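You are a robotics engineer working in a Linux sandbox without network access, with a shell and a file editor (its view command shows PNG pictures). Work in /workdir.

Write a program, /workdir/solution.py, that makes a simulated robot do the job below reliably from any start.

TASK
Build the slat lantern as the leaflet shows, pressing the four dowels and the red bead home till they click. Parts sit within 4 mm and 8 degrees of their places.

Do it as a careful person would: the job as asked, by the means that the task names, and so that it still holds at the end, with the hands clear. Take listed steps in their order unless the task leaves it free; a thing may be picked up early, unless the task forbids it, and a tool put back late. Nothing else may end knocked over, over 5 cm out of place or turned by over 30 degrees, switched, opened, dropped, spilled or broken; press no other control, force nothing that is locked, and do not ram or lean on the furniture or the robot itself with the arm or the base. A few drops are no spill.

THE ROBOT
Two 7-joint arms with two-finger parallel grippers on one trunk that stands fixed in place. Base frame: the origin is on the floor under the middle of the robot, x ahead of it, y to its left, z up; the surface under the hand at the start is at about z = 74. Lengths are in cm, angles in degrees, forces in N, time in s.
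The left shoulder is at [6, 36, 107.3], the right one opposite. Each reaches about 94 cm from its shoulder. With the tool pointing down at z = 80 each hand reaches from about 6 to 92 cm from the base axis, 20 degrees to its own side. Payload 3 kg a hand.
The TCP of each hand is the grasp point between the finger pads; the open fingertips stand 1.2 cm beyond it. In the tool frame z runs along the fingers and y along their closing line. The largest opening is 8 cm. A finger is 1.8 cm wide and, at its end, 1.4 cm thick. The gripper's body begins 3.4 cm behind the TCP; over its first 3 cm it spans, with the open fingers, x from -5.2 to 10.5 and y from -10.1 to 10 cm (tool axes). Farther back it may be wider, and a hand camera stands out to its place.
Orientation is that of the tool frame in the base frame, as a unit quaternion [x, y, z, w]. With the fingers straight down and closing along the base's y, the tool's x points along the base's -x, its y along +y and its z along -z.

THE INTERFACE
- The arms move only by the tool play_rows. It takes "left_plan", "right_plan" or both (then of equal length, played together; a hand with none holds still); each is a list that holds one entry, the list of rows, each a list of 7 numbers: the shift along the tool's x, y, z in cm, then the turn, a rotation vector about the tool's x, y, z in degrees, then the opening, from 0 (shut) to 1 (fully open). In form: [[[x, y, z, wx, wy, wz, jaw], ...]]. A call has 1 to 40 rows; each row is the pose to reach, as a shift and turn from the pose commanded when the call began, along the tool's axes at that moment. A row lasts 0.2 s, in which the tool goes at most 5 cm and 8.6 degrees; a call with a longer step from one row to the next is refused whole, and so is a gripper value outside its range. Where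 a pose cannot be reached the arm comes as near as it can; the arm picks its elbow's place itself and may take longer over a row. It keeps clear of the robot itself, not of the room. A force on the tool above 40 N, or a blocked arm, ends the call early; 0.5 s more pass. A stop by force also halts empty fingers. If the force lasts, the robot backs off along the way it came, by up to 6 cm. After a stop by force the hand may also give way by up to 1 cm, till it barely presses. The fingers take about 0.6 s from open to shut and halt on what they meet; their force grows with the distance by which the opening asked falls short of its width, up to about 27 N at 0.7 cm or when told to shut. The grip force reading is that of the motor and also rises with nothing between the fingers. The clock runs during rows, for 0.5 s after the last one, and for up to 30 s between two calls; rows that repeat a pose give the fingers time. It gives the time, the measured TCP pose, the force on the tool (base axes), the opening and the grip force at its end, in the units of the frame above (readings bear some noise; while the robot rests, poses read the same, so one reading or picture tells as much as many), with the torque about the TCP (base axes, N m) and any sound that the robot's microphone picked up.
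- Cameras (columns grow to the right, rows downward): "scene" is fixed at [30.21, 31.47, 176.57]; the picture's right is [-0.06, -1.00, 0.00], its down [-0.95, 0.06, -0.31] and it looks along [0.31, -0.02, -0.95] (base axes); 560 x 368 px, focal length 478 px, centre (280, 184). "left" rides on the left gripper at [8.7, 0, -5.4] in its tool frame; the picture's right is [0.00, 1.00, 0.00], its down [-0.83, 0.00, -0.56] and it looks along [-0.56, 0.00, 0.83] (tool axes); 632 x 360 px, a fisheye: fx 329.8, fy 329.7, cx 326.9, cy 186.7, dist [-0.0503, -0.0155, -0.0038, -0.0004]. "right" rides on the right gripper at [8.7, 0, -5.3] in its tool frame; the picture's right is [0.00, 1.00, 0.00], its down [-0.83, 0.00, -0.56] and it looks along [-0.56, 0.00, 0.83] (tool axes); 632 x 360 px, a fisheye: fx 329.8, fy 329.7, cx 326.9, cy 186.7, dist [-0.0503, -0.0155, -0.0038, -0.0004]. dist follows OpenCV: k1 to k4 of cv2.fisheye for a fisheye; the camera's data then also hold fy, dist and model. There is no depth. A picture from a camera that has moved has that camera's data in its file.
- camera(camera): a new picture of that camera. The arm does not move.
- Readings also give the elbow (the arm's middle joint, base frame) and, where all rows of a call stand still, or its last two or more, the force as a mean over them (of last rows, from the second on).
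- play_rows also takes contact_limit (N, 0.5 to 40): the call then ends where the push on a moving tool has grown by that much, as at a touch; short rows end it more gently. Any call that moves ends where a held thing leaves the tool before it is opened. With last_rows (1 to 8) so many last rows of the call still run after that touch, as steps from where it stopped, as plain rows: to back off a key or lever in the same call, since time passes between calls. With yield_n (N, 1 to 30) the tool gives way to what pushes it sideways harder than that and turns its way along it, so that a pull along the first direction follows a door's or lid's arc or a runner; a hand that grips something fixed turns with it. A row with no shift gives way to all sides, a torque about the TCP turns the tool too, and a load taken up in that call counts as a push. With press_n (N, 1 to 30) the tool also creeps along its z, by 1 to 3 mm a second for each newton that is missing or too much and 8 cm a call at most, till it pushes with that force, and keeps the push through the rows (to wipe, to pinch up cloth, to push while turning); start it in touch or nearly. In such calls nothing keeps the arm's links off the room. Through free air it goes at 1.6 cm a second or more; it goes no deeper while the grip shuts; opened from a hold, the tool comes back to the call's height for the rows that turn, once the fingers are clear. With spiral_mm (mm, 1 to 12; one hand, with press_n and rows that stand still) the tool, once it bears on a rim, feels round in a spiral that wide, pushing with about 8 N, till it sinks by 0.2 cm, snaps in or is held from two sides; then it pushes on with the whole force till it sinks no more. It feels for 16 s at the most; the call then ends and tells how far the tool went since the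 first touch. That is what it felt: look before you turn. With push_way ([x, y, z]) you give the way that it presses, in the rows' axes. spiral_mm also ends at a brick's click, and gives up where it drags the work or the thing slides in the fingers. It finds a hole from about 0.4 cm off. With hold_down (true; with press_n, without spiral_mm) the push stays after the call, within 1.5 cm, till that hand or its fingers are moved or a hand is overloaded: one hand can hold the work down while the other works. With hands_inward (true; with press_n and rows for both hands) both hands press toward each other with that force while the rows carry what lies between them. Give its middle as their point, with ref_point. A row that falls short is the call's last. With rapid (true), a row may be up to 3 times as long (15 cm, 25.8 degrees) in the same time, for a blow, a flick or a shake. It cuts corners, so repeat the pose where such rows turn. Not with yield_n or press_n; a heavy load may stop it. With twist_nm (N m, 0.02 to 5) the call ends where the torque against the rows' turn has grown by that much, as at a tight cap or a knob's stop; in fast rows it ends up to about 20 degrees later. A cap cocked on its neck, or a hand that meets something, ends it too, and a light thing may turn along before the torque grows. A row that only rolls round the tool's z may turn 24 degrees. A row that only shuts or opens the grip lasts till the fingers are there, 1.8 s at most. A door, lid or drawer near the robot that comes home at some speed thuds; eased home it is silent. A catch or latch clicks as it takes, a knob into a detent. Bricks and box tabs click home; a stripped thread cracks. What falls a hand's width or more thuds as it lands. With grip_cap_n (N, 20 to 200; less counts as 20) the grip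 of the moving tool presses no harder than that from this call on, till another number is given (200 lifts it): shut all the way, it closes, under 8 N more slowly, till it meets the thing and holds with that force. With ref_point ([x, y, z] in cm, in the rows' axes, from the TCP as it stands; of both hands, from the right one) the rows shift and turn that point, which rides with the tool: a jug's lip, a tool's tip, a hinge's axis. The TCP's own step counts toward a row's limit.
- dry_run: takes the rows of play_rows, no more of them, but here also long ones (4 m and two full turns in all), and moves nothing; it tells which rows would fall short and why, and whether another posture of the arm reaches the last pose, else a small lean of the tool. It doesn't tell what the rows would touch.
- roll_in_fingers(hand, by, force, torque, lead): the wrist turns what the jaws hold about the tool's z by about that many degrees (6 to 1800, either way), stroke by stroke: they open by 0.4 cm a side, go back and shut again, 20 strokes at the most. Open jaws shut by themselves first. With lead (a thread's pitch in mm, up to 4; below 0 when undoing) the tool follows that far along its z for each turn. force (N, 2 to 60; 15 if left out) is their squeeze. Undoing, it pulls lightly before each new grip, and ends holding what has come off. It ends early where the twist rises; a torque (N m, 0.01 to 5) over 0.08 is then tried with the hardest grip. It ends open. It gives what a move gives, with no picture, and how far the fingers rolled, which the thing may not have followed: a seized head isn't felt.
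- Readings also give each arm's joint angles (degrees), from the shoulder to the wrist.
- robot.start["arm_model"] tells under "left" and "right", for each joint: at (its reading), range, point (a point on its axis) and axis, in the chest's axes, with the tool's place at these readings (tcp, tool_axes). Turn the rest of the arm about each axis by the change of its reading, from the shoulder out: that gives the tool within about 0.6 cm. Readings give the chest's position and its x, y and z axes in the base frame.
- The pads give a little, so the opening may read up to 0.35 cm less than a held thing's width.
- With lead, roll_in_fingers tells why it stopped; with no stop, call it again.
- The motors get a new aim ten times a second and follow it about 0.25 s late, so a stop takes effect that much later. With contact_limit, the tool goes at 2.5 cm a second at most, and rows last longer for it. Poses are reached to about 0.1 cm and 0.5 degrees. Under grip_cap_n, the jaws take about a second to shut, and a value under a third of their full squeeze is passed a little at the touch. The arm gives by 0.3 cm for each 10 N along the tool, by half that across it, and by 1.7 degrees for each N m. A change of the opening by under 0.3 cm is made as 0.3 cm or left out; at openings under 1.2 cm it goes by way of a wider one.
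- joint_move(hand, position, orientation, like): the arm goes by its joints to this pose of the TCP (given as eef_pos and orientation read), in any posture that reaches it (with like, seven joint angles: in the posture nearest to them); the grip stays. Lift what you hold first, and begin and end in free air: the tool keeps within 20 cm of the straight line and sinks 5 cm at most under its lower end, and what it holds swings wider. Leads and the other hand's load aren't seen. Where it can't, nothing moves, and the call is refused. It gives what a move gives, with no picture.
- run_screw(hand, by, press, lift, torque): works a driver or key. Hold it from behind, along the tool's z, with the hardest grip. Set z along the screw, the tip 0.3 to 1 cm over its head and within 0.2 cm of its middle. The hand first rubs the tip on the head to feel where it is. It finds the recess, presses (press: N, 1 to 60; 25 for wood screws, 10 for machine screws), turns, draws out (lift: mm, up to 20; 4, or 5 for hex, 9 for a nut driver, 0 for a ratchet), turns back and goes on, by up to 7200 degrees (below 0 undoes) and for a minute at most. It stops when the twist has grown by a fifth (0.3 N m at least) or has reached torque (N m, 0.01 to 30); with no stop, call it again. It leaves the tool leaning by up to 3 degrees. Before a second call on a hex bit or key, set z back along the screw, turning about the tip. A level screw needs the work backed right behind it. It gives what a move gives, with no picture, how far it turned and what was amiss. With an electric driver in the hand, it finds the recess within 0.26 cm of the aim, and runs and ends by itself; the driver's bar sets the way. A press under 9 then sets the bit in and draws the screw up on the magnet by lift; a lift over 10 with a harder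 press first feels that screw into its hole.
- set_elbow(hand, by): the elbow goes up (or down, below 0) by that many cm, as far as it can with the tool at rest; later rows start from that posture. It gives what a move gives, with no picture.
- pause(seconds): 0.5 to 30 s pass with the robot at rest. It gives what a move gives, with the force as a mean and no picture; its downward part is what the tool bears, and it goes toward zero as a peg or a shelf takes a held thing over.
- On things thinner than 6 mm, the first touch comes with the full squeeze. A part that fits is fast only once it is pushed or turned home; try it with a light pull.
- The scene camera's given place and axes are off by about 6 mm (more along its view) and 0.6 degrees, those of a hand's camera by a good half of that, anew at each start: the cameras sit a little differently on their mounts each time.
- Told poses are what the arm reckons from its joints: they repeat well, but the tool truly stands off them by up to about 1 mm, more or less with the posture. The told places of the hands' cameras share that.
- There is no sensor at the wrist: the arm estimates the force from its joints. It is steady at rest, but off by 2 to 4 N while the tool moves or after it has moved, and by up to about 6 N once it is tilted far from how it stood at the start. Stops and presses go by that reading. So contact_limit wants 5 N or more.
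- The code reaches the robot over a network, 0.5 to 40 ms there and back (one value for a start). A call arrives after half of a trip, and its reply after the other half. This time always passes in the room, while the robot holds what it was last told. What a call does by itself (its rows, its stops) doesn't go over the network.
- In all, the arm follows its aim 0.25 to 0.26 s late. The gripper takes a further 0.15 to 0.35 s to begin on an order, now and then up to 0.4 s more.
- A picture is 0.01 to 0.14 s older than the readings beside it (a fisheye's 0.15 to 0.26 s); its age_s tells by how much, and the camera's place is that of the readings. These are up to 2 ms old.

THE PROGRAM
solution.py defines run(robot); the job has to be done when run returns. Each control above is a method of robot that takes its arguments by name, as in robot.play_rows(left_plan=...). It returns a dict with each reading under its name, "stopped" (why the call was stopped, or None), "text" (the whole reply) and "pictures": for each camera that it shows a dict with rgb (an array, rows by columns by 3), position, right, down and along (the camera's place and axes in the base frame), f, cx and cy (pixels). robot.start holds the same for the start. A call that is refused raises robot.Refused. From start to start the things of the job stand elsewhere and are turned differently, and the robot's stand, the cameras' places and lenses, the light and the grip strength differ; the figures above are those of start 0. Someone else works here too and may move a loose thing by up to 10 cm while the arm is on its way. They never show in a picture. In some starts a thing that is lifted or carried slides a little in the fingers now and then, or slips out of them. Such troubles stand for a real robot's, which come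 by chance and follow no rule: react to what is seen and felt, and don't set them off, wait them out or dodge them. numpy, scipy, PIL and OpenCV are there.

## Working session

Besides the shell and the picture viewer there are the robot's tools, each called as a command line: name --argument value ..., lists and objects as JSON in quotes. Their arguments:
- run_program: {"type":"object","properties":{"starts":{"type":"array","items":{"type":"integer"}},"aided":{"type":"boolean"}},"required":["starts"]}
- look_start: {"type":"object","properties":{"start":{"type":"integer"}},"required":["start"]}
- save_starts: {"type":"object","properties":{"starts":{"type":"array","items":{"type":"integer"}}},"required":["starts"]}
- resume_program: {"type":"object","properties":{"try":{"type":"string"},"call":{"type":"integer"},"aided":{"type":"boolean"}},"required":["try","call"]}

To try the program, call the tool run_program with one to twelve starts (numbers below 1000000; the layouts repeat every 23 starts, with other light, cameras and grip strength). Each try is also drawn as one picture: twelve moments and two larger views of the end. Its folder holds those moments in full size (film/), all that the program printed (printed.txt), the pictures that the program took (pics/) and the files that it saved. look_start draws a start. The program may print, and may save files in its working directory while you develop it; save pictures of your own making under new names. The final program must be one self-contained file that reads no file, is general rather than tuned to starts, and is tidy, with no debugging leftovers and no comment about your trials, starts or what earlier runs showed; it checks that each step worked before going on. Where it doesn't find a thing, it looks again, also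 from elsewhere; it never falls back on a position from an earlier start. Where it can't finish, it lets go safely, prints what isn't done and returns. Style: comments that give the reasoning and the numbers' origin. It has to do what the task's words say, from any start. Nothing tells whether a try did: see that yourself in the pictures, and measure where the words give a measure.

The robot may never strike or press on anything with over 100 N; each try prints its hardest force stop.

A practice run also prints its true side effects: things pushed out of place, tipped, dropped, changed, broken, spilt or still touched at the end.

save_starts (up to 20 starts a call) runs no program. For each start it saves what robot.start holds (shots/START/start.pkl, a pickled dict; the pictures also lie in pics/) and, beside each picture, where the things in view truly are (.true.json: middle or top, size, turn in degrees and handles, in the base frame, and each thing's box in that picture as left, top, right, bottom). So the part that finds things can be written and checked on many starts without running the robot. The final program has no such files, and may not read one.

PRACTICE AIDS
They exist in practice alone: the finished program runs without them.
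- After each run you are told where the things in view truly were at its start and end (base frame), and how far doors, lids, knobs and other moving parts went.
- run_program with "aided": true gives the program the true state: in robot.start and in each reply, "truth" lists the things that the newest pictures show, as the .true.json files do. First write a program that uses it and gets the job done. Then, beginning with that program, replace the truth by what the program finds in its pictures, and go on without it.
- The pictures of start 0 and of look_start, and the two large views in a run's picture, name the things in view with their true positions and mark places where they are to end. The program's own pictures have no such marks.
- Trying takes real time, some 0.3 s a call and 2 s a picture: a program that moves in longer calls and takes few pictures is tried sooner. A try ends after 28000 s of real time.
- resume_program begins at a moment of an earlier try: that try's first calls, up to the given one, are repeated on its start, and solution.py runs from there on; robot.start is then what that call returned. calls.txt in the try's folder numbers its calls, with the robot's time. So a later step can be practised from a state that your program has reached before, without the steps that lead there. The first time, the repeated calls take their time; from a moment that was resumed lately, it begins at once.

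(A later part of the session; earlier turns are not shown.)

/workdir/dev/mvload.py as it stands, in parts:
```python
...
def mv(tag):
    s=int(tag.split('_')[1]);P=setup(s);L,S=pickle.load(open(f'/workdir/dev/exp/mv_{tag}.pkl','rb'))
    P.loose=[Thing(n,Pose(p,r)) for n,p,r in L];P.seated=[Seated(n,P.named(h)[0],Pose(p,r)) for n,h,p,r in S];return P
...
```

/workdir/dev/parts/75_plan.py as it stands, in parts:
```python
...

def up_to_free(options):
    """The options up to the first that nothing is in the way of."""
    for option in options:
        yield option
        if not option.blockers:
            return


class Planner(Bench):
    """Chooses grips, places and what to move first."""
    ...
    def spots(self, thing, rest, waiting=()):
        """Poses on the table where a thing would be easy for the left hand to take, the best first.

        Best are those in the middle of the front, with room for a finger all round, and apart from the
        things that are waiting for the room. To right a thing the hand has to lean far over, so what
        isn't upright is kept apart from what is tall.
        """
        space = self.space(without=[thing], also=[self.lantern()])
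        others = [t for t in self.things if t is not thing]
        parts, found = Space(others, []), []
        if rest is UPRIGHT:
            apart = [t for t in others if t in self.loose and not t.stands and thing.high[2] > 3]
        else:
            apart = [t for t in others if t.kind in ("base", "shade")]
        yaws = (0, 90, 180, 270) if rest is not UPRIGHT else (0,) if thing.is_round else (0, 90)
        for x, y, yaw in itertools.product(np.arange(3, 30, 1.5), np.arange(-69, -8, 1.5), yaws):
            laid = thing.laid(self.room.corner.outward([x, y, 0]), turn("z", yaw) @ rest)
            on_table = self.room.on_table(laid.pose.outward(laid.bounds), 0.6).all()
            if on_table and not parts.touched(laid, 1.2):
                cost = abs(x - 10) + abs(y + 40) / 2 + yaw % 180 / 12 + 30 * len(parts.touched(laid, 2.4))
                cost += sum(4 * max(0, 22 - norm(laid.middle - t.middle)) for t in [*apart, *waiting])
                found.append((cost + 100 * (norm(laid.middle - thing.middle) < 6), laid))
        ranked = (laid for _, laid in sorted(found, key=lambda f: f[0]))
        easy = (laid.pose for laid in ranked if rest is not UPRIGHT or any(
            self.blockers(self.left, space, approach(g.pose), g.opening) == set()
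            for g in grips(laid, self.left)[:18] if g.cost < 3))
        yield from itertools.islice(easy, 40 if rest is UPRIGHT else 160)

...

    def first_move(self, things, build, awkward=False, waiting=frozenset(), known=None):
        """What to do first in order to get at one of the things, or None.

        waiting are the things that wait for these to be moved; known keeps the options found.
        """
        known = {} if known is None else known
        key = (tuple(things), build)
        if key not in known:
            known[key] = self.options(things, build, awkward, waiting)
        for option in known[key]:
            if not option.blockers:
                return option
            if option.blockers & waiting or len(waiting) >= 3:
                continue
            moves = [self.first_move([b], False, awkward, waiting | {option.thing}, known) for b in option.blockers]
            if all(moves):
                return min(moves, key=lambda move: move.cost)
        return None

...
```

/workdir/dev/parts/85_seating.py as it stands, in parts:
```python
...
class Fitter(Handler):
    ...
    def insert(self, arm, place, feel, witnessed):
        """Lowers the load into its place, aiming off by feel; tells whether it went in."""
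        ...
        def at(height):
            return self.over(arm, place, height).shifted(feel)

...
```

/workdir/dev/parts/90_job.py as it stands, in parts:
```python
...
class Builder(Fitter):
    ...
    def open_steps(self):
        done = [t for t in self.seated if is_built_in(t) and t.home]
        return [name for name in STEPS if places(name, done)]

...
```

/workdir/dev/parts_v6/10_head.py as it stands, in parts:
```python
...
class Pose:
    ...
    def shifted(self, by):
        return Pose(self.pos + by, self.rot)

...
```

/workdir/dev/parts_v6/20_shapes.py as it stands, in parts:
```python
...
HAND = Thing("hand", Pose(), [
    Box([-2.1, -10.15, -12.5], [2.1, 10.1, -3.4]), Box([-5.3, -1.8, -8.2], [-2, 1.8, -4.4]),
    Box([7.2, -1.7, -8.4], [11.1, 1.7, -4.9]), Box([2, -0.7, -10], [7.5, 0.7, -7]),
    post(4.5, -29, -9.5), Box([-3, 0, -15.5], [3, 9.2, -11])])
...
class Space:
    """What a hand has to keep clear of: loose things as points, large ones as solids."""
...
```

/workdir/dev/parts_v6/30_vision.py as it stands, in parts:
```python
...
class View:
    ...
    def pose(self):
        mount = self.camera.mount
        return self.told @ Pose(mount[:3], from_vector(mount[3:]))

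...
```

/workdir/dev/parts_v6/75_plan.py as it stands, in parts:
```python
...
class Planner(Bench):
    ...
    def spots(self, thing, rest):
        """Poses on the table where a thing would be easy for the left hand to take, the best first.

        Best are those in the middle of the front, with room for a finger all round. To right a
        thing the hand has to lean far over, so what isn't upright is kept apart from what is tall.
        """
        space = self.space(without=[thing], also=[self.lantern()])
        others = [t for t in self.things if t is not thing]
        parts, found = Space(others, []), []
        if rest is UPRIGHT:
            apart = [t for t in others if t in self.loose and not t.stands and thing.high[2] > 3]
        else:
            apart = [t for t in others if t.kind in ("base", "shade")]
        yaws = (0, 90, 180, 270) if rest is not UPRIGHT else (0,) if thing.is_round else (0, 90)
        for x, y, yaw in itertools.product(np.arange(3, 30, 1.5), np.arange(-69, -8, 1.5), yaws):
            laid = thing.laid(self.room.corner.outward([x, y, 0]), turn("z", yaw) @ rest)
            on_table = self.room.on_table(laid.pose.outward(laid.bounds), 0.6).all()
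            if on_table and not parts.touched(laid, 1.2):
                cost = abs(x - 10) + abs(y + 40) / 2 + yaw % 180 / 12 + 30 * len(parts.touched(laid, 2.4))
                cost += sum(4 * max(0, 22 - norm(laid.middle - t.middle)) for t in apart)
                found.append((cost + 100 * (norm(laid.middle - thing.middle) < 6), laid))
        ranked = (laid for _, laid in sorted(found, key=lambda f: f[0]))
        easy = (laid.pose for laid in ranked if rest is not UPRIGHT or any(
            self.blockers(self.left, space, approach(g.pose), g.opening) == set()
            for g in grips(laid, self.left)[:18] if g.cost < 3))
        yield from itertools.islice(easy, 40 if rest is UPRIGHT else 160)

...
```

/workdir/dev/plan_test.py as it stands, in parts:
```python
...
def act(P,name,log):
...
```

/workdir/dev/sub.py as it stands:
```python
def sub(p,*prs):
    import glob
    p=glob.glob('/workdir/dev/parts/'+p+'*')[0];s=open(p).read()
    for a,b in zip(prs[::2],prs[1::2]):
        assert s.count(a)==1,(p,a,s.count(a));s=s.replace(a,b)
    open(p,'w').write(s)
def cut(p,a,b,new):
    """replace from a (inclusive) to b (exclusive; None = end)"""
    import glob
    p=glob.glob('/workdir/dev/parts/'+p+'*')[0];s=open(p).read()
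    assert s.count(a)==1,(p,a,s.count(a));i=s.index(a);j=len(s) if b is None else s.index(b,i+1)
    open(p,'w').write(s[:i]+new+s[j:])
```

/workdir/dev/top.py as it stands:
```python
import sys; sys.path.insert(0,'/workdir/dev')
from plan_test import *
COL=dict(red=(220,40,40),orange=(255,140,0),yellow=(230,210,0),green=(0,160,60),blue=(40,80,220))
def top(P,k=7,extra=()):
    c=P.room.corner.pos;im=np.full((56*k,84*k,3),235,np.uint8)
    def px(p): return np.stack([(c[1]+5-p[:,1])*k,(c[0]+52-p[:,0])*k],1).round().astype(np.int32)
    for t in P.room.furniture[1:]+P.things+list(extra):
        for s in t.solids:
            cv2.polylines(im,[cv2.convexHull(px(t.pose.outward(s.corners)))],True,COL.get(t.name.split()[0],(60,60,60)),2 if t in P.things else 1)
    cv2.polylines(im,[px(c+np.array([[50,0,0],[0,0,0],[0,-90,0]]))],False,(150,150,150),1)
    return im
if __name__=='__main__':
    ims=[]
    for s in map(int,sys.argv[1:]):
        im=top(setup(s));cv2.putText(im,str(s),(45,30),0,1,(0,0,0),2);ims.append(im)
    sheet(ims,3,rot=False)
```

```bash
cd /workdir && cat dev/parts/80_hands.py dev/parts/85_seating.py
```

```text
# ---------------------------------------------------------------------------------------------
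# Handling parts
# ---------------------------------------------------------------------------------------------
def holds(arm, load):
    """Whether the opening is that of the load; the pads give by up to 0.35."""
    widths = [width_of(load), 2 * FLAME_RADIUS] if load.kind == "light" else [width_of(load)]
    return any(-0.5 < arm.width - width < 0.25 for width in widths)


def ways_to_sit(arm):
    """Starts for a fit of the load, each with its freedom and with how far it may lead.

    The pads leave a load free in their own plane only: it may slide down and swing about them.
    One view can't tell the bead's depth from its height, so it is first taken not to have slid.
    """
    load, pads = arm.carried(), arm.pose @ Pose([0, 0, PAD])
    if load.kind == "bead":
        yield load, (0.3, 0.1, 0, 0, 0, 0), 0.4
        yield load, (0.05, 0.1, 1, 0, 0.5, 0), 1.5
        return
    squeezed = np.abs(arm.load.pose.rot[1]).round()  # its axis along the closing line
    freedom = np.r_[1 - 0.9 * squeezed, (0.6 + 7.4 * squeezed) * [1, 1, not load.is_round]]
    for slide, swung in [(0, 0), *itertools.product((0.8, 1.8), (0, -20, 20))]:
        pose = pads @ Pose(rot=turn("y", swung)) @ pads.inverse() @ load.pose.lifted(-slide)
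        yield load.at(pose), (0.3, 0.3, 1, 3, 3, 3) if load.kind == "roof" else freedom, 5


class Handler(Planner):
    """Picks parts up, pushes them and puts them down."""

    def reach_for(self, arm, thing, pose, then=()):
        """Looks at a thing from above a grip, and goes down to that grip.

        then are the poses that are to follow, for which the elbow is set beforehand.
        """
        own = thing.pose.inverse() @ pose
        self.failed.append(pose)  # till it has worked
        self.travel(arm, arm.drawn_in(approach(pose)[0]), [pose, *then])
        view = self.look(arm)
        found = self.is_there(getattr(thing, "holder", thing), [view])
        snap("over " + thing.name, [view], [thing])  # DEV
        if not found:
            self.failed.pop()
            self.loose = [t for t in self.loose if t is not thing]
            raise Trouble(f"the {thing.name} isn't where it was")
        way = approach(thing.pose @ own)
        stopped = arm.move(way[1], way[-1], pace=0.5, settle=1, contact_limit=TOUCH)
        trace("down", stopped, arm.pose.pos - way[-1].pos, arm.force, arm.joints)  # DEV
        if not arm.pose.close_to(way[-1]):
            arm.move(way[0])
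            raise Trouble(f"the fingers met something on their way to the {thing.name}")
        self.failed.pop()

    @staticmethod
    def lower(arm, goal, pace=0.25, limit=7.0):
        """Goes down gently till it touches; gives how far short of the goal it ended."""
        stopped = arm.move(goal, pace=pace, contact_limit=limit)
        trace("lower", stopped, arm.pose.pos - goal.pos, arm.force, arm.width)  # DEV
        return arm.pose.pos[2] - goal.pos[2]

    @staticmethod
    def draw_back(arm):
        arm.move(arm.drawn_in(approach(arm.pose)[0]), pace=2, settle=2)

    def pick(self, arm, thing, grip, bound):
        """Grips and lifts a thing; bound is the pose that the thing is bound for."""
        arm.set_fingers(grip.opening)
        self.reach_for(arm, thing, grip.pose, [bound @ held(thing, grip.pose).pose.inverse()])
        pose = arm.pose
        for width in np.arange(grip.opening - 0.4, SLAT_WIDE, -0.4) if grip.skew else ():
            arm.set_fingers(width)  # shut at once, they would flick the slat away instead of turning it
        arm.set_fingers(0, grip_cap_n=20 if thing.kind == "shade" else 200)
        load = held(thing, pose, arm.width)
        trace("gripped", thing.name, arm.width, arm.force, load.pose)  # DEV
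        if not holds(arm, load):
            self.failed.append(grip.pose)
            self.let_go(arm, grip.opening)
            raise Trouble(f"the fingers missed the {thing.name}")
        (self.loose if thing in self.loose else self.seated).remove(thing)
        arm.load, arm.source = load, thing
        stopped = arm.move(lift_off(thing, arm.pose), pace=1.2)
        trace("lifted", stopped, arm.width, arm.force)  # DEV
        self.check_grip(arm)

    @staticmethod
    def check_grip(arm):
        if not holds(arm, arm.load):
            raise Trouble(f"the {arm.load.name} has slipped out of the fingers")

    def let_go(self, arm, opening=None):
        """Opens by 0.4 on each side, unless an opening is given, and draws back."""
        opening, arm.load = opening or width_of(arm.load) + 0.8, None
        arm.set_fingers(opening)
        self.draw_back(arm)

    def see_load(self, arm, views):
        """Finds how the load sits in the fingers, and tells if it could."""
        self.check_grip(arm)
        best, found = FOUND, None
        for start, freedom, farthest in ways_to_sit(arm):
            load = copy.copy(start)
            score = fit(load, views, freedom, self.things, (1.0, 0.5, 0.25, 0.15))
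            trace("load", load.name, score, arm.carried().pose.inverse() @ load.pose)  # DEV
            if score > best and norm(load.middle - start.middle) < farthest:
                best, found = score, load
            if best > 0.52:  # false fits stay under this
                break
        if found:
            arm.load = found.at(arm.pose.inverse() @ found.pose)
        found or snap("noload", views, [arm.carried()])  # DEV
        return found is not None

    def put_down(self, arm, thing):
        """Stands the load where thing is: on the table, or back in the rack."""
        def end():
            turns = [thing.pose @ t @ arm.load.pose.inverse() for t in turns_of(thing)]
            return min(turns, key=lambda pose: norm(to_vector(pose.rot.T @ planned.rot)))

        planned = thing.pose @ arm.load.pose.inverse()
        self.travel(arm, lift_off(thing, planned).lifted(slide_of(thing.name)), [planned])
        view = self.look(arm)
        self.see_load(arm, [view])  # one that points away from the camera is put down by touch alone
        snap("put " + arm.load.name, [view], [arm.carried(), thing])  # DEV
        arm.move(lift_off(thing, end()), pace=1)
        if self.lower(arm, end().lifted(-0.4)) > 1.2:
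            arm.move(lift_off(thing, end()), pace=1)
            raise Trouble(f"something is in the way of the {thing.name}")
        self.check_grip(arm)
        (self.seated if isinstance(thing, Seated) else self.loose).append(thing)
        self.let_go(arm)
        if 5 < thing.pose.tilt < 30:
            thing.pose = thing.laid(thing.middle, UPRIGHT).pose
        if not self.is_there(getattr(thing, "holder", thing), [self.look(arm)]):
            raise Trouble(f"the {thing.name} hasn't stayed where it was put")

    def push(self, arm, slat, hook, push, length):
        """Pushes a slat along the table with the shut fingertips."""
        def stroke():
            return slat.pose.rot @ push.way

        arm.set_fingers(0)
        self.reach_for(arm, slat, hook.pose, [hook.pose.shifted(stroke() * length)])
        if push.in_hole:
            self.lower(arm, arm.pose.lifted(-0.9), limit=5)
        start = arm.pose
        stopped = arm.move(start.shifted(stroke() * (length + HOOK_GAP)), pace=0.5, settle=1, contact_limit=TOUCH)
        gone = (arm.pose.pos - start.pos) @ stroke() - HOOK_GAP
        trace("pushed", stopped, length, gone, arm.force)  # DEV
        arm.move(arm.pose.shifted(-HOOK_GAP * stroke()))
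        slat.pose = pushed(slat, push, max(gone, 0)).pose
        self.draw_back(arm)
        self.failed.append(hook.pose)  # should the slat not have followed, it is tried in another way
        view = self.look(arm)
        found = self.is_there(slat, [view], (1.6, 0.8, 0.4, 0.2))
        snap("pushed", [view], [slat])  # DEV
        if not found:
            raise Trouble(f"the {slat.name} hasn't gone where it was pushed")
# ---------------------------------------------------------------------------------------------
# Putting parts on the lantern
# ---------------------------------------------------------------------------------------------
# Where a part doesn't go in as aimed, it is tried again a little to each side.
FEELS = [(0, 0, 0), (0, 0, 0), (0.2, 0, 0), (-0.2, 0, 0), (0, 0.2, 0), (0, -0.2, 0)]
GIVE, HARDEST = 0.06, 37.0  # far out, the arm gives by this much for each N; it stops by itself at 40 N


class Fitter(Handler):
    """Lines parts up with the lantern, lowers them into their places and presses them home."""

    def face(self, arm, target, bearings):
        """Puts a hand where it sees a point from the side, along one of the bearings; tells if it could."""
        for bearing, far, high in itertools.product(bearings, (24, 29, 19), (9.5, 14)):
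            spot = tool(target + UP * high - far * turn("z", bearing)[:, 0], bearing, 14)
            if self.route(arm, spot):
                if not arm.load:
                    arm.set_fingers(8)
                self.travel(arm, spot)
                return True
        return False

    def post_witness(self, arm):
        """Has the other hand look along the closing line, to see the lean that the hand's own camera can't."""
        witness, bearing = self.other(arm), heading(arm.pose.rot[:, 1])
        bearing += 180 * (np.sin(np.radians(bearing)) * witness.sign > 0)
        return self.face(witness, arm.carried().middle, bearing + np.array([0, -20, 20, -35, 35]))

    def see_lantern(self, arm, witnessed):
        """Finds the lantern in the hand's view and the witness's; gives these views.

        The witness's view is tied to the lantern, so that the errors of both cameras drop out. Close
        up, much of the outline is wood against wood, so that less of it has to be found.
        """
        views = [self.look(arm), self.look(self.other(arm)).detach()] if witnessed else [self.look(arm)]
        base, before = self.base, self.base.pose
        score = fit(base, views, (0.3, 0.3, 0, 0, 0, 2), self.scene(), (0.6, 0.3, 0.2), self.riders(base),
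                    [view.camera for view in views[1:]])
        trace("lantern", score, base.pose.pos - before.pos, wrap(base.pose.yaw - before.yaw), views[-1].camera.mount if witnessed else "")  # DEV
        if score < 0.33:
            snap("nobase", views, [self.base, *self.on(self.base)])  # DEV
            base.pose = before
            raise Trouble("the base isn't where it was")
        return views

    def see_both(self, arm, witnessed):
        """Finds the lantern and the load. Both are seen in one picture, and so alike in error."""
        views = self.see_lantern(arm, witnessed)
        if arm.load.kind == "bead":
            self.sits_right(next(t for t in self.seated if t.kind == "roof"), views)
        if not self.see_load(arm, views):
            raise Trouble(f"the {arm.load.name} isn't seen as it should sit in the fingers")
        snap("aim " + arm.load.name, views, [arm.carried(), self.base, *self.on(self.base)])  # DEV

    def as_built(self, thing, place):
        """A place, shifted and turned to suit what the part goes on: the dowels' tops, or the roof's pin."""
        if thing.kind == "bead":
            roof = next(t for t in self.seated if t.kind == "roof")
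            return Pose(roof.place.outward([0, 0, KNOB_TOP]), place.rot)
        if thing.kind not in ("slat", "roof"):
            return place
        tops = place.inward([t.place.outward(UP * DOWEL_LONG) for t in self.on(self.base) if t.kind == "dowel"])
        tops = tops[np.abs(tops[:, 1]) < thing.high[1]] * [1, 1, 0]
        holes = np.round(tops / HOLE) * HOLE
        return place @ Pose(tops.mean(0), turn("z", np.degrees(cross(holes, tops)[:, 2].sum() / (holes ** 2).sum())))

    def over(self, arm, place, height):
        """The tool's pose that holds the load over a place on the base, with its foot at a height."""
        lined_up = self.base.pose @ self.as_built(arm.load, place)
        return lined_up.lifted(height - place.pos[2]) @ arm.load.pose.inverse()

    def aim(self, arm, place, witnessed):
        """Lines the load up just over its place."""
        for _ in range(4):
            self.see_both(arm, witnessed)
            goal = self.over(arm, place, aim_height(arm.load.name))
            trace("aim", goal.pos - arm.pose.pos, to_vector(goal.rot @ arm.pose.rot.T), arm.joints)  # DEV
            if arm.pose.close_to(goal):
                return
            self.travel(arm, goal)
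        raise Trouble(f"the {arm.load.name} can't be lined up")

    @staticmethod
    def press(arm, end):
        """Presses straight down toward the tool's pose end, till it clicks, and eases off again.

        A part stays as it stands at the click, and the arm gives sideways under the load. So it goes
        by short steps, each of which also takes the tool back onto the line.
        """
        asked = arm.pose
        while not arm.clicked and arm.force[2] < HARDEST - 2 and min(arm.pose.pos[2], asked.pos[2] + 3) > end.pos[2] - 0.5:
            step = Pose([*end.pos[:2], arm.pose.pos[2] - min(0.25, GIVE * (HARDEST - arm.force[2]))], end.rot)
            asked = asked @ arm.pose.inverse() @ step
            stopped = arm.play([step] * 2)
            trace("press", stopped, arm.clicked, arm.pose.pos - end.pos, to_vector(arm.pose.rot @ end.rot.T), arm.force, arm.width)  # DEV
            if stopped:
                return
        arm.play([arm.pose @ asked.inverse() @ arm.pose] * 2)
        trace("eased", arm.pose.pos - end.pos, arm.force)  # DEV

    def insert(self, arm, place, feel, witnessed):
        """Lowers the load into its place, aiming off by feel; tells whether it went in."""
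        kind, (engage, release) = arm.load.kind, entry(arm.load.name)

        def at(height):
            return self.over(arm, place, height).shifted(feel)

        def short():
            return arm.pose.pos[2] - at(release).pos[2]

        arm.clicked = False
        arm.move(at(engage + 0.6), pace=0.5, contact_limit=TOUCH)
        self.lower(arm, at(release if kind == "slat" else release - 0.3))
        self.check_grip(arm)
        # These have as little as 0.1 cm of play and may come to bear on a rim; then they feel round.
        perched = {"light": 0.2, "shade": 0.2, "bead": 0.8}.get(kind, np.inf)
        if perched < short() < engage - release + 0.5:
            arm.play([arm.pose] * 8, press_n=10, spiral_mm=4, push_way=(-arm.pose.rot[2]).tolist())
            trace("spiral", short(), arm.pose.pos - at(release).pos, arm.force, arm.clicked)  # DEV
        if kind in ("light", "shade"):
            return short() < 0.3
        if kind == "bead":
            if short() > perched:
                return False
            self.press(arm, arm.pose.lifted(-short()))
            return True
        if kind == "dowel":
            if short() > engage - release - 0.1:
                return False
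            self.press(arm, self.over(arm, place, release))
            if arm.clicked:
                return True
        elif short() > 0.45:
            return False
        # The part may have given way in the fingers instead, so a picture has to confirm it.
        self.see_both(arm, witnessed)
        foot = place.inverse() @ self.base.pose.inverse() @ arm.carried().pose
        trace("in", foot, foot.tilt)  # DEV
        deepest = engage - 0.3 if kind == "dowel" else release + 0.6
        return norm(foot.pos[:2]) < 0.7 and place.pos[2] + foot.pos[2] < deepest

    def seat(self, arm):
        """Puts the load in its place on the lantern, and sees that it sits there."""
        name, kind = arm.load.name, arm.load.kind
        place = self.best_place(arm, arm.load) or self.best_place(arm, arm.load, room=0.1)
        if place is None:
            raise Trouble(f"the {name} can't be put in as it is held")
        self.travel(arm, self.over(arm, place, aim_height(name)), [self.over(arm, place, entry(name)[1])])
        witnessed = kind == "dowel" and self.post_witness(arm)
        for feel in FEELS:
            self.aim(arm, place, witnessed)
            start = arm.pose
            if self.insert(arm, place, feel, witnessed):
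                break
            arm.move(start, pace=1, settle=2)
        else:
            raise Trouble(f"the {name} doesn't go in")
        part = Seated(name, self.base, place)
        part.home = arm.clicked or kind not in PRESSED
        self.seated.append(part)
        self.let_go(arm)
        self.check_seat(arm, part, witnessed)

    def sits_right(self, part, views):
        """Whether a part is seen in its place; notes how it sits there.

        Parts have about 0.15 cm of play. A dowel may lean, and a push fit may stand proud.
        """
        twin, others = Thing(part.name, part.pose), [t for t in self.scene() if t is not part]
        rise = 0 if part.home else 0.8
        freedom = {"dowel": (0.1, 0.1, rise, 1.5, 1.5, 0), "bead": (0.1, 0.1, rise, 0, 0, 0),
                   "slat": (0.15, 0.15, 0.15, 0, 0, 1), "roof": (0.15, 0.15, 0.15, 0.5, 0.5, 1)}
        score = fit(twin, views, freedom.get(part.kind, (0.1, 0.1, 0, 0, 0, 0)), others, (0.5, 0.3, 0.2))
        off = twin.middle - part.middle
        trace("sits", part.name, score, off, self.base.pose.inverse() @ twin.pose, "top", self.base.pose.inward(twin.pose.outward(UP * twin.high[2])))  # DEV
        snap("sits " + part.name, views, [twin])  # DEV
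        if score < enough(part) or norm(off[:2]) > 0.4 or abs(off[2]) > 0.3 + rise:
            return False
        if part.kind in freedom:
            part.pose = twin.pose
        return True

    def check_seat(self, arm, part, witnessed):
        """Looks at a part that has been let go: from above and, in doubt, from the side."""
        if self.sits_right(part, self.see_lantern(arm, witnessed)) or part.kind in PRESSED and part.home:
            return
        if self.face(arm, part.middle, heading(part.middle - arm.shoulder) + np.array([0, -20, 20])):
            if self.sits_right(part, self.see_lantern(arm, False)):
                return
        self.seated.remove(part)
        raise Trouble(f"the {part.name} isn't seen in its place")

    def press_home(self, part):
        """Presses a dowel or the bead on its top with the shut fingertips, till it clicks."""
        arm = self.left
        place = self.as_built(part, min(places(part.name, []), key=lambda p: norm(p.pos - part.place.pos)))
        top, home = (pose.outward([0, 0, part.high[2] + TIP]) for pose in (part.pose, self.base.pose @ place))
        space, bearing = self.space(arm, without=[part]), heading(top - arm.shoulder)
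        yaws = [yaw for yaw in sorted(range(0, 360, 15), key=lambda yaw: abs(wrap(yaw - bearing)))
                if arm.reaches(tool(top, yaw)) and not in_way(arm, space, tool(home, yaw), 0.0)]
        if not yaws:
            raise Trouble(f"the top of the {part.name} can't be reached")
        arm.set_fingers(0)
        own = self.base.pose.inverse() @ tool(home, yaws[0])
        self.reach_for(arm, part, tool([*top[:2], home[2] + DOWEL_SUNK + 0.6], yaws[0]))
        arm.clicked = False
        self.lower(arm, arm.pose.lifted(-DOWEL_SUNK - 1))
        self.press(arm, self.base.pose @ own)
        # One that bears the hardest push at its full depth has clicked unheard.
        part.home = arm.clicked or abs(arm.pose.pos[2] - home[2]) < 0.15
        self.draw_back(arm)
        if not part.home:
            raise Trouble(f"the {part.name} doesn't click")
        part.place = place
        arm.set_fingers(4)
        self.check_seat(arm, part, False)
```

```bash
cd /workdir && cat dev/mvrun.py dev/mvload.py dev/plan_test.py dev/plan_all.sh dev/moved.py dev/trace.py dev/build.sh; cat /tmp/t9.py
```

```text
from mvload import *
for g in sys.argv[1:]:
    P=mv(g);print(g,end=' ')
    for k in range(int(os.environ.get('N',8))):
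        log=[];t0=time.time()
        if not P.open_steps(): break
        try: act(P,P.open_steps()[0],log)
        except Trouble: print(log[-1],f'{time.time()-t0:.0f}s',end=' ');break
        print(log[-1]+(f'({time.time()-t0:.0f}s)' if time.time()-t0>6 else ''),end=' ',flush=True)
    print(flush=True)
from why import *
from top import top
def mv(tag):
    s=int(tag.split('_')[1]);P=setup(s);L,S=pickle.load(open(f'/workdir/dev/exp/mv_{tag}.pkl','rb'))
    P.loose=[Thing(n,Pose(p,r)) for n,p,r in L];P.seated=[Seated(n,P.named(h)[0],Pose(p,r)) for n,h,p,r in S];return P
if __name__=='__main__':
    ims=[]
    for g in sys.argv[1:]:
        im=top(mv(g),6);cv2.putText(im,g,(45,30),0,.8,(0,0,0),2);ims.append(im)
    sheet(ims,3,rot=False)
import sys,time; sys.path.insert(0,'/workdir/dev')
from lib import *
class R: pass
LEAF={3:(84,19.2),14:(84,17.3)}
def walk(arm,way,pace=2.5):
    n=0
    for st in way:
        if isinstance(st,Pose):
            for p in arm.line(arm.pose,st,pace)+[st]: arm.joints=arm.linkage.follow(arm.joints,p)
            arm.pose=st
        else: arm.pose,arm.joints=st;n+=1
    return n
def setup(s):
    r=R();r.start=pickle.load(open(f'/workdir/shots/{s}/start.pkl','rb'))
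    P=Builder(r);o=offset(s);f=LEAF.get(s,(83.4,16))
    P.room=Room(standing(51.95,51.75+o),standing(f[0],f[1]+o))
    P.loose=[t for t in truethings(s) if t.name!='dowel'];rack=Thing('rack',standing(79.5,-6.5+o,90));P.loose.append(rack)
    P.seated=[Seated('dowel',rack,Pose([k*4,0,.4])) for k in(-1.5,-.5,.5,1.5)]
    for c in SURV:
        if c%23==s: P.loose+=[Thing(n,Pose(p,r)) for n,p,r in pickle.load(open(f'/workdir/dev/cal/cal{c}.pkl','rb'))[1] if n=='bead']
    if not P.named('bead'): P.loose.append(Thing('bead',next(P.spots(Thing('bead',standing(0,0)),UPRIGHT))))
    walk(P.right,[P.right.rest]);walk(P.left,[tool([56,22,105],0,8)])
    for arm in (P.left,P.right):
        for x,y,z,yaw,pitch in LOOKOUTS[arm.side]:
            if go(P,arm,arm.drawn_in(P.room.corner@tool([x,y,z],yaw,pitch)))=='!': print('no lookout',arm.side,x,y)
        go(P,arm,arm.rest)
    return P
def go(P,arm,goal,then=()):
    w=P.route(arm,goal,then);L=''
    if not w: w=P.route_by_leap(arm,goal,then);L='LEAP'
    if not w: walk(arm,[goal]);return '!'
    top=max(p.pos[2] for p in w if isinstance(p,Pose))-max(arm.pose.pos[2],goal.pos[2])
    n=walk(arm,w);TW.append(abs(arm.joints[2]));J6.append(arm.joints[5])
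    return L+'~'*n+(f'^{top:.0f}' if arm.load and top>2.6 else '')
TW=[];J6=[]
def act(P,name,log):
    try: o=P.next_option(name)
    except Trouble: log.append(f'NONE({name}@{[tuple(t.pose.pos[:2].round(1).tolist()) for t in P.named(name)]})');raise
    t=o.thing;A=o.arm;tag=f'{t.name[0]+t.name.split()[-1][0]}{"R" if A is P.right else ""}'+(f'p{o.grip.pitch}' if o.grip.pitch else '')+(f'o{o.grip.offset}' if o.grip.offset else '')
    B=P.other(A)
    if not B.pose.close_to(B.rest): tag+=go(P,B,B.rest).replace('!','!park')
    A.width=o.grip.opening
    tag+=go(P,A,A.drawn_in(approach(o.grip.pose)[0]),[o.grip.pose]).replace('!','!route');walk(A,[o.grip.pose])
    if o.action=='push':
        pu,L=o.goal;w=t.pose.rot@pu.way;e=o.grip.pose.shifted(w*(L+.3));walk(A,[e,approach(e)[0]])
        t.pose=pushed(t,pu,L).pose;log.append(("PULL" if pu.in_hole else "PUSH")+f'{(w*L)[:2].round().astype(int)}{"@%.1f"%pu.spot[0] if pu.spot[0] else ""}:{tag}');return False
    load=held(t,o.grip.pose);A.width=width_of(load)
    (P.loose if t in P.loose else P.seated).remove(t)
    walk(A,[lift_off(t,o.grip.pose)]);A.load=load
    try:
        if o.action=='shift':
            p=o.goal;e=p@load.pose.inverse()
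            tag+=go(P,A,e.lifted(1+slide_of(t.name)),[e]).replace('!','!carry');walk(A,[e,approach(e)[0]])
            t=Thing(t.name,p) if isinstance(t,Seated) else t;t.pose=p;t.pose=t.laid(t.middle,UPRIGHT).pose if 5<p.tilt<30 else p;P.loose.append(t);log.append('SHIFT'+('' if t.stands else 'end' if t.pose.rot[2,0]**2>.9 else 'side')+':'+tag+str(t.pose.pos[:2].round().astype(int)));return False
        pl=o.goal;e=P.base.pose@pl@load.pose.inverse()
        tag+=go(P,A,e.lifted(aim_height(t.name)-pl.pos[2])).replace('!','!carry');e=e.lifted(entry(t.name)[1]-pl.pos[2]);walk(A,[e,A.drawn_in(approach(e)[0])])
        P.seated.append(Seated(t.name,P.base,pl));log.append(tag if tag[2:] else '.');return True
    finally: A.load=None
def whole(P,log,most=60):
    skip=set()
    for k in range(most):
        names=[n for n in P.open_steps() if n not in skip]
        if not names: return
        try: act(P,names[0],log)
        except Trouble:
            if names[0] not in('tea light','green slat'): return
            skip.add(names[0]);P.loose=[t for t in P.loose if t.name!=names[0]]
    log.append('LOOP')
if __name__=='__main__':
  for s in [int(a) for a in sys.argv[1:]]:
    t0=time.time();P=setup(s);log=[];whole(P,log)
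    print(s,f'{time.time()-t0:.0f}s tw{max(TW):.0f} j6>{min(J6):.0f}',' '.join(log),flush=True)
#!/bin/bash
cd /workdir; L="${@:-$(seq 0 22)}"
echo $L | tr ' ' '\n' | OMP_NUM_THREADS=1 xargs -P2 -I{} sh -c 'timeout 900 python3 dev/plan_test.py {} 2>&1 | tail -3 | grep . || echo {} TIMEOUT' | sort -n | sed 's/ddp12 ddp20 ddp28 ddp36/D4/'
"""Monte Carlo: the target is moved by 3-10 cm before a pick; is there still a plan?  moved.py SEED layouts"""
from plan_test import *
import plan_test
def clone(P):
    Q=copy.copy(P);Q.left,Q.right=copy.copy(P.left),copy.copy(P.right);m={t:copy.copy(t) for t in P.things}
    Q.loose=[m[t] for t in P.loose];Q.seated=[m[t] for t in P.seated];Q.failed=[]
    for t in Q.seated: t.holder=m[t.holder]
    return Q,m
def moved(Q,t,rng):
    sp=Q.space(without=[t,*Q.on(t)])
    for _ in range(50):
        d=rng.uniform(3,10)*turn('z',rng.uniform(0,360))[:,0];u=t.at(t.pose.shifted(d))
        if not sp.touched(u,0.3)-{Q.room.table} and Q.room.on_table(u.pose.outward(u.bounds*.9)).all(): t.pose=u.pose;return d
if __name__=='__main__':
  seed=int(sys.argv[1])
  for s in [int(a) for a in sys.argv[2:]]:
    rng=np.random.default_rng(seed*100+s);P=setup(s);n=0;seen=set()
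    for k in range(40):
        names=P.open_steps()
        if not names: break
        try: o=P.next_option(names[0])
        except Trouble: break
        t=o.thing
        if t in P.loose and t not in seen:
            seen.add(t);Q,m=clone(P);u=m[t];p0=u.pose.pos.copy();d=moved(Q,u,rng);n+=1
            easy=d is None or o.action=='build' and u.kind!='light' and Q.options([u],True,False,())[:1] and not Q.options([u],True,False,())[0].blockers if u.name==names[0] else False
            if not easy:
                log=[];t0=time.time();p1=u.pose.pos.copy();ok=True;save=[(x.name,x.pose.pos,x.pose.rot) for x in Q.loose],[(x.name,x.holder.name,x.place.pos,x.place.rot) for x in Q.seated]
                try:
                    for j in range(30):
                        if u not in Q.loose: break
                        act(Q,Q.open_steps()[0],log)
                        if u in Q.loose and norm(u.pose.pos-p1)>1 and log[-1].startswith('SHIFT'): break
                    else: ok=False
                except Trouble: ok=False
                if not ok or any('!' in l for l in log):
                    print('FAIL' if not ok else 'WARN',s,k,u.name,p0[:2].round(1),p1[:2].round(1),round(u.pose.yaw),f'{time.time()-t0:.0f}s',' '.join(log[-4:]),flush=True)
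                    pickle.dump(save,open(f'/workdir/dev/exp/mv_{seed}_{s}_{k}.pkl','wb'))
        act(P,names[0],[])
    print('done',s,n,flush=True)
import pickle as _pickle, time as _time
np.set_printoptions(precision=2, suppress=True, linewidth=200)
_log = []
_calls = [0]
def trace(*a):
    def f(x):
        if isinstance(x, Pose): return f"({x.pos[0]:.2f},{x.pos[1]:.2f},{x.pos[2]:.2f} r{np.round(to_vector(x.rot),1)})"
        if isinstance(x, (float, np.floating)): return f"{x:.2f}"
        return str(x)
    with open("trace.txt", "a") as o: o.write(f"[{_calls[0]}] " + " ".join(f(x) for x in a) + "\n")
def snap(tag, views, things):
    ims = []
    for v in views:
        im = cv2.resize(v.rgb.astype(np.uint8), None, fx=1.5, fy=1.5, interpolation=cv2.INTER_CUBIC)
        for t in things:
            for s in t.solids:
                p, n = outline(s, t.pose, v, 4); P = t.pose.outward(p)
                if len(P):
                    for u in v.project(P[v.shows(P)]): cv2.circle(im, tuple(int(k) for k in ((u + .5) * 1.5 - .5).round()), 0, (0, 255, 255), -1)
        ims.append(im[::-1, ::-1])
    cv2.imwrite(f"s{_calls[0]:04d}_{tag.replace(' ', '_')}.jpg", np.hstack(ims)[..., ::-1], [1, 92])
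def keep(b):
    _pickle.dump(dict(calls=_calls[0], mounts=[(a.camera.mount, a.camera.grey, a.jaw) for a in (b.left, b.right)], room=(b.room.corner.pos, b.room.foot.pos),
        loose=[(t.name, t.pose.pos, t.pose.rot) for t in b.loose], seated=[(t.name, t.holder.name, t.place.pos, t.place.rot) for t in b.seated]), open(f"state{_calls[0]:04d}.pkl", "wb"))
def restore(b, path):
    d = _pickle.load(open(path, "rb")); _calls[0] = d["calls"]
    for a, (m, g, j) in zip((b.left, b.right), d["mounts"]): a.camera.mount, a.camera.grey, a.jaw = m, g, j
    b.room = Room(Pose(d["room"][0]), Pose(d["room"][1]))
    b.loose = [Thing(n, Pose(p, r)) for n, p, r in d["loose"]]
    b.seated = [Seated(n, b.named(h)[0], Pose(p, r)) for n, h, p, r in d["seated"]]
class Spy:
    def __init__(s, r): s._r = r; s.start = r.start; s.Refused = r.Refused
    def __getattr__(s, n):
        def call(**k):
            _calls[0] += 1
            r = getattr(s._r, n)(**k)
            with open("replies.txt", "a") as o: o.write(f"[{_calls[0]}] {n} { {a: b for a, b in k.items() if 'plan' not in a} }\n{r['text']}\n")
            return r
        return call
DEV_TROUBLES = 30
RESUME = None
def resumed(b):
    if RESUME: restore(b, RESUME)
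    return RESUME
#!/bin/bash
# build.sh [extra files]   dev build;   build.sh final   strips the DEV lines
cd /workdir; : > solution.py
first=1; extra="$@"; [ "$1" = final ] && extra=""
for f in dev/parts/*.py $extra; do [ $first = 1 ] || printf '\n\n' >> solution.py; first=0; cat $f >> solution.py; done
if [ "$1" = final ]; then sed -i '/# DEV$/d' solution.py; else printf '\n\n' >> solution.py; cat dev/trace.py >> solution.py; fi
python3 -m py_compile solution.py && wc -l solution.py
import sys; sys.path.insert(0,'/workdir/dev')
from why import *
import plan_test
g0=plan_test.go
def go(P,arm,goal,then=()):
    if not P.route(arm,goal,then) and not P.route_by_leap(arm,goal,then): explain(P,arm,goal,then)
    return g0(P,arm,goal,then)
plan_test.go=go
P=setup(8);log=[];whole(P,log);print(' '.join(log))
```

```bash
cd /workdir/dev && cat mvwhy.py why.py && cat > /tmp/t10.py <<'E'
import sys; sys.path.insert(0,'/workdir/dev')
from mvload import *
P=mv('1_7_1')
fm=Planner.first_move
def spy(self,things,build,awkward=False,waiting=frozenset(),known=None):
    known={} if known is None else known
    r=fm(self,things,build,awkward,waiting,known)
    key=(tuple(things),build)
    if things: print('  '*len(waiting),[t.name for t in things],build,awkward,[(o.action,o.arm.side,o.grip.pitch,o.grip.offset,[b.name for b in o.blockers]) for o in known[key]][:6],'->',r and (r.action,r.thing.name))
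    return r
Planner.first_move=spy
for k in range(4):
    log=[];act(P,P.open_steps()[0],log);print(log)
E
time python3 /tmp/t10.py; python3 mvload.py 1_7_1
```

```text
from mvload import *
from collections import Counter
P=mv(sys.argv[1]);name=sys.argv[2];xy=np.array(eval(sys.argv[3]));t=min(P.named(name),key=lambda t:norm(t.pose.pos[:2]-xy));A=P.left;sp=P.space()
for push in pulls(t)+(pushes(t) if sys.argv[4:] else []):
    H=(claws if push.in_hole else hooks)(t,A,push);ok=[h for h in H if P.blockers(A,sp,approach(h.pose),0) is not None]
    sw=list(P.sweep(t,push));fr=list(P.freeing(t,A,push))
    c=Counter(x.split(':')[0] for h in H for x in parts(P,A,sp,h.pose,0))
    print('hole' if push.in_hole else 'side',t.pose.outward(push.spot)[:2].round(1),(t.pose.rot@push.way)[:2].round(1),'hooks',len(H),len(ok),'sweep',len(sw) and sw[-1][0],'freeing',[(float(l),[b.name for b in B]) for l,B in fr][:3],'opts',[[b.name for b in o.blockers] for o in P.push_options(t,A,push,fr)][:3], '' if ok else c.most_common(3))
import sys; sys.path.insert(0,'/workdir/dev')
from plan_test import *
def parts(P,A,sp,pose,w):
    out=[]
    for n,b,r in [('fing',A.finger_pair(pose,w),FINGER_ROOM)]+[(k,Thing('h',pose,[s]),BODY_ROOM) for k,s in zip('body box cam stalk link knob'.split(),HAND.solids)]+[(l.name,l,BODY_ROOM) for l in A.limbs(pose)]:
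        for t in sp.touched(b,r):
            d=min(t.distance(b.skin()).min(),b.distance(t.skin()).min());out.append(f'{n}/{t.name}:{d:.1f}')
    return out
def hard(s,name,xy):
    P=setup(s);t=min(P.named(name),key=lambda t:norm(t.pose.pos[:2]-xy));P.loose=[x for x in P.loose if x is t or x.kind!='slat'];return P,t
def explain(P,arm,goal,then=()):
    sp=P.space(arm)
    print('ROUTE',arm.side,'from',arm.pose.pos,to_vector(arm.pose.rot@DOWN),'to',goal.pos,to_vector(goal.rot@DOWN),'joints',arm.joints.round(),'spare %.1f %.1f roll %.0f %.0f steep %.0f'%(arm.spare(arm.pose),arm.spare(goal),arm.roll(arm.pose),arm.roll(goal),angle_between(goal.rot[:,2],-UP)))
    for nm,p in(('start',arm.pose),('goal',goal)):
        print(' ',nm,[t.name for t in in_way(arm,sp,p,load=arm.load,room=.1,limbs=False)],[t.name for t in in_way(arm,sp,p,load=arm.load,room=.35,limbs=False)],parts(P,arm,sp,p,arm.width))
    W=[];we=Postures.with_elbow
    def w2(*a): W.append(a);return we(*a)
    Postures.with_elbow=w2;r=P.route(arm,goal,then);Postures.with_elbow=we;print('  elbow tries',len(W),'ok' if r else 'NONE')
    for a in W[:1]+W[-1:]:
        poses=[arm.pose,*a[1],*then];j=arm.joints;k=0
        for u,v in zip(poses,poses[1:]):
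            for p in arm.line(u,v,2.5):
                j=arm.linkage.follow(j,p);T=[(l.name,t.name) for l in arm.limbs(arm.linkage.chain(j)[0],j) for t in sp.touched(l,BODY_ROOM)]
                if (T or not arm.linkage.allows(j) or abs(j[2])>TWIST_MOST) and k<1: print('   bad',p.pos,j.round(),T);k+=1
        print('   end',j.round(),T,arm.linkage.allows(j))
    return r
 ['blue slat'] False False [] -> None
   ['shade'] False True [('shift', 'left', 0, 0, [])] -> ('shift', 'shade')
 ['blue slat'] False True [('push', 'left', -24, 15, ['shade']), ('push', 'right', -24, 15, ['shade'])] -> ('shift', 'shade')
['SHIFT:ss[56 -1]']
 ['blue slat'] False False [] -> None
   ['shade'] False True [('shift', 'left', 0, 0, [])] -> ('shift', 'shade')
 ['blue slat'] False True [('push', 'left', -24, 15, ['shade']), ('push', 'left', -24, 30, ['shade']), ('push', 'left', -24, 75, ['dowel']), ('push', 'left', -24, 90, ['shade']), ('push', 'left', 24, 105, ['shade']), ('push', 'left', 24, 120, ['shade'])] -> ('shift', 'shade')
['SHIFT:ss[58  5]']
 ['blue slat'] False False [] -> None
   ['shade'] False True [('shift', 'left', 0, 0, [])] -> ('shift', 'shade')
 ['blue slat'] False True [('push', 'left', -24, 15, ['shade']), ('push', 'right', -24, 15, ['shade'])] -> ('shift', 'shade')
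['SHIFT:ss[56 -1]']
 ['blue slat'] False False [] -> None
   ['shade'] False True [('shift', 'left', 0, 0, [])] -> ('shift', 'shade')
 ['blue slat'] False True [('push', 'left', -24, 15, ['shade']), ('push', 'left', -24, 30, ['shade']), ('push', 'left', -24, 75, ['dowel']), ('push', 'left', -24, 90, ['shade']), ('push', 'left', 24, 105, ['shade']), ('push', 'left', 24, 120, ['shade'])] -> ('shift', 'shade')
['SHIFT:ss[58  5]']
real	1m22.982s
user	1m23.025s
sys	0m0.072s
```

View /workdir/v/a.png

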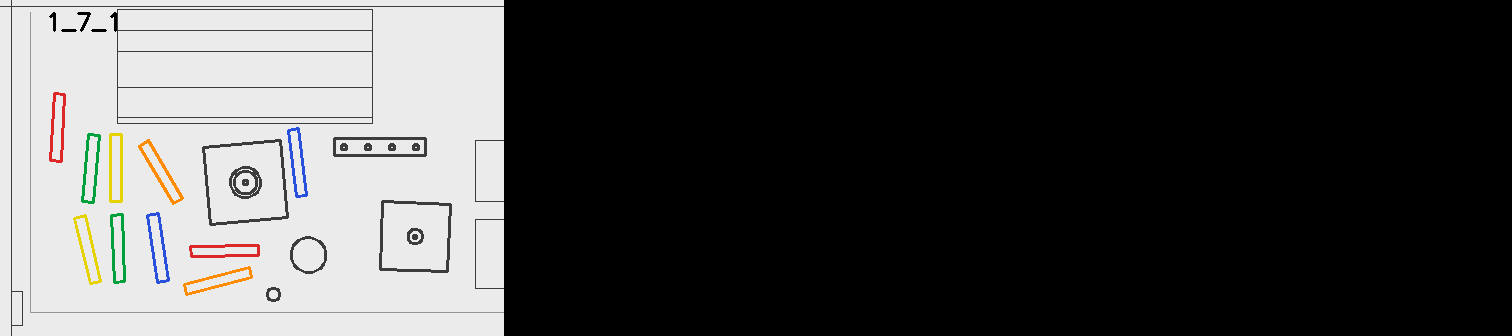

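```bash
cd /workdir/dev && cat > /tmp/e1.py <<'E'
import sys; sys.path.insert(0,'/workdir/dev')
from sub import *
sub('75', '''def up_to_free(options):''', '''def room_for(option):
    """The room that the hand takes for an option."""
    poses = [option.grip.pose]
    if option.action == "push":
        push, length = option.goal
        poses += [poses[0].shifted(option.thing.pose.rot @ push.way * length * share) for share in (0.5, 1)]
    return [HAND.at(pose) for pose in poses]


def up_to_free(options):''',
'''        Best are those in the middle of the front, with room for a finger all round, and apart from the
        things that are waiting for the room. To right''', '''        Best are those in the middle of the front, with room for a finger all round, and apart from the
        options that are waiting for the room. To right''',
'''        parts, found = Space(others, []), []
''', '''        parts, found = Space(others, [hand for option in waiting for hand in room_for(option)]), []
''',
'''        yaws = (0, 90, 180, 270) if rest''', '''        apart += [option.thing for option in waiting]
        yaws = (0, 90, 180, 270) if rest''',
'''for t in [*apart, *waiting])''', '''for t in apart)''',
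'''waiting=frozenset(), known=None):''', '''waiting=(), known=None):''',
'''waiting are the things that wait for these to be moved; known keeps the options found.''', '''waiting are the options that wait for these to be moved; known keeps the options found.''',
'''if option.blockers & waiting or len(waiting) >= 3:''', '''if option.blockers & {o.thing for o in waiting} or len(waiting) >= 3:''',
'''waiting | {option.thing}, known)''', '''(*waiting, option), known)''')
E
python3 /tmp/e1.py && (N=6 timeout 500 python3 mvrun.py 1_7_1 & timeout 500 python3 /tmp/t9.py; wait)
```

```text
1_7_1 .(25s) ddp36 ddp28^7 ddp20 ddp12 rsp20o2~ 
ROUTE left from [66.274 41.941 82.2  ] [ 19.867 -18.205  93.467] to [66.179 43.021 82.   ] [0. 0. 5.] joints [  7.  33.  -8. 112. -30.  41. 118.] spare 18.4 19.0 roll 144 43 steep 0
  start [] [] []
  goal [] [] []
  elbow tries 13 NONE
   bad [66.23  42.447 82.2  ] [ -9.  32.   5. 114. -25.  38.  69.] [('elbow', 'wall')]
   end [-25.  42.  18. 111. -24.  30.  14.] [('forearm', 'door handle'), ('elbow', 'wall')] True
   bad [66.274 41.941 83.367] [  7.  32.  -8. 112. -30.  42. 118.] []
   end [-19.  41.  11. 112. -15.  29.   9.] [('elbow', 'wall')] True
ROUTE left from [66.179 43.021 76.5  ] [0. 0. 5.] to [68.916 14.575 88.25 ] [ -0.  -0. -95.] joints [-26.  41.  19. 112. -24.  31.  14.] spare 18.2 13.3 roll 43 -31 steep 0
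  start ['table'] ['table'] []
  goal [] [] []
  elbow tries 13 NONE
   bad [66.179 43.021 77.   ] [-26.  40.  19. 112. -23.  31.  14.] [('forearm', 'door handle'), ('elbow', 'wall')]
   end [-19.  43.  44.  99. -36.  54. -55.] [('elbow', 'wall')] True
   bad [66.179 43.021 77.675] [-26.  39.  19. 113. -23.  32.  14.] [('forearm', 'door handle'), ('elbow', 'wall')]
   end [-18.  42.  43.  99. -35.  53. -55.] [('elbow', 'wall')] True
. SHIFT:bs^6[68 -2] . ddp36 ddp28^7 ddp20 ddp12 rs~ SHIFT:gs[59  5] PUSH[ 0 -3]:rsp8o180 rs~ . . . PUSH[ 0 -5]:ysp24o180~ ys!route!carry gs~ . . bsp-4 . .
```

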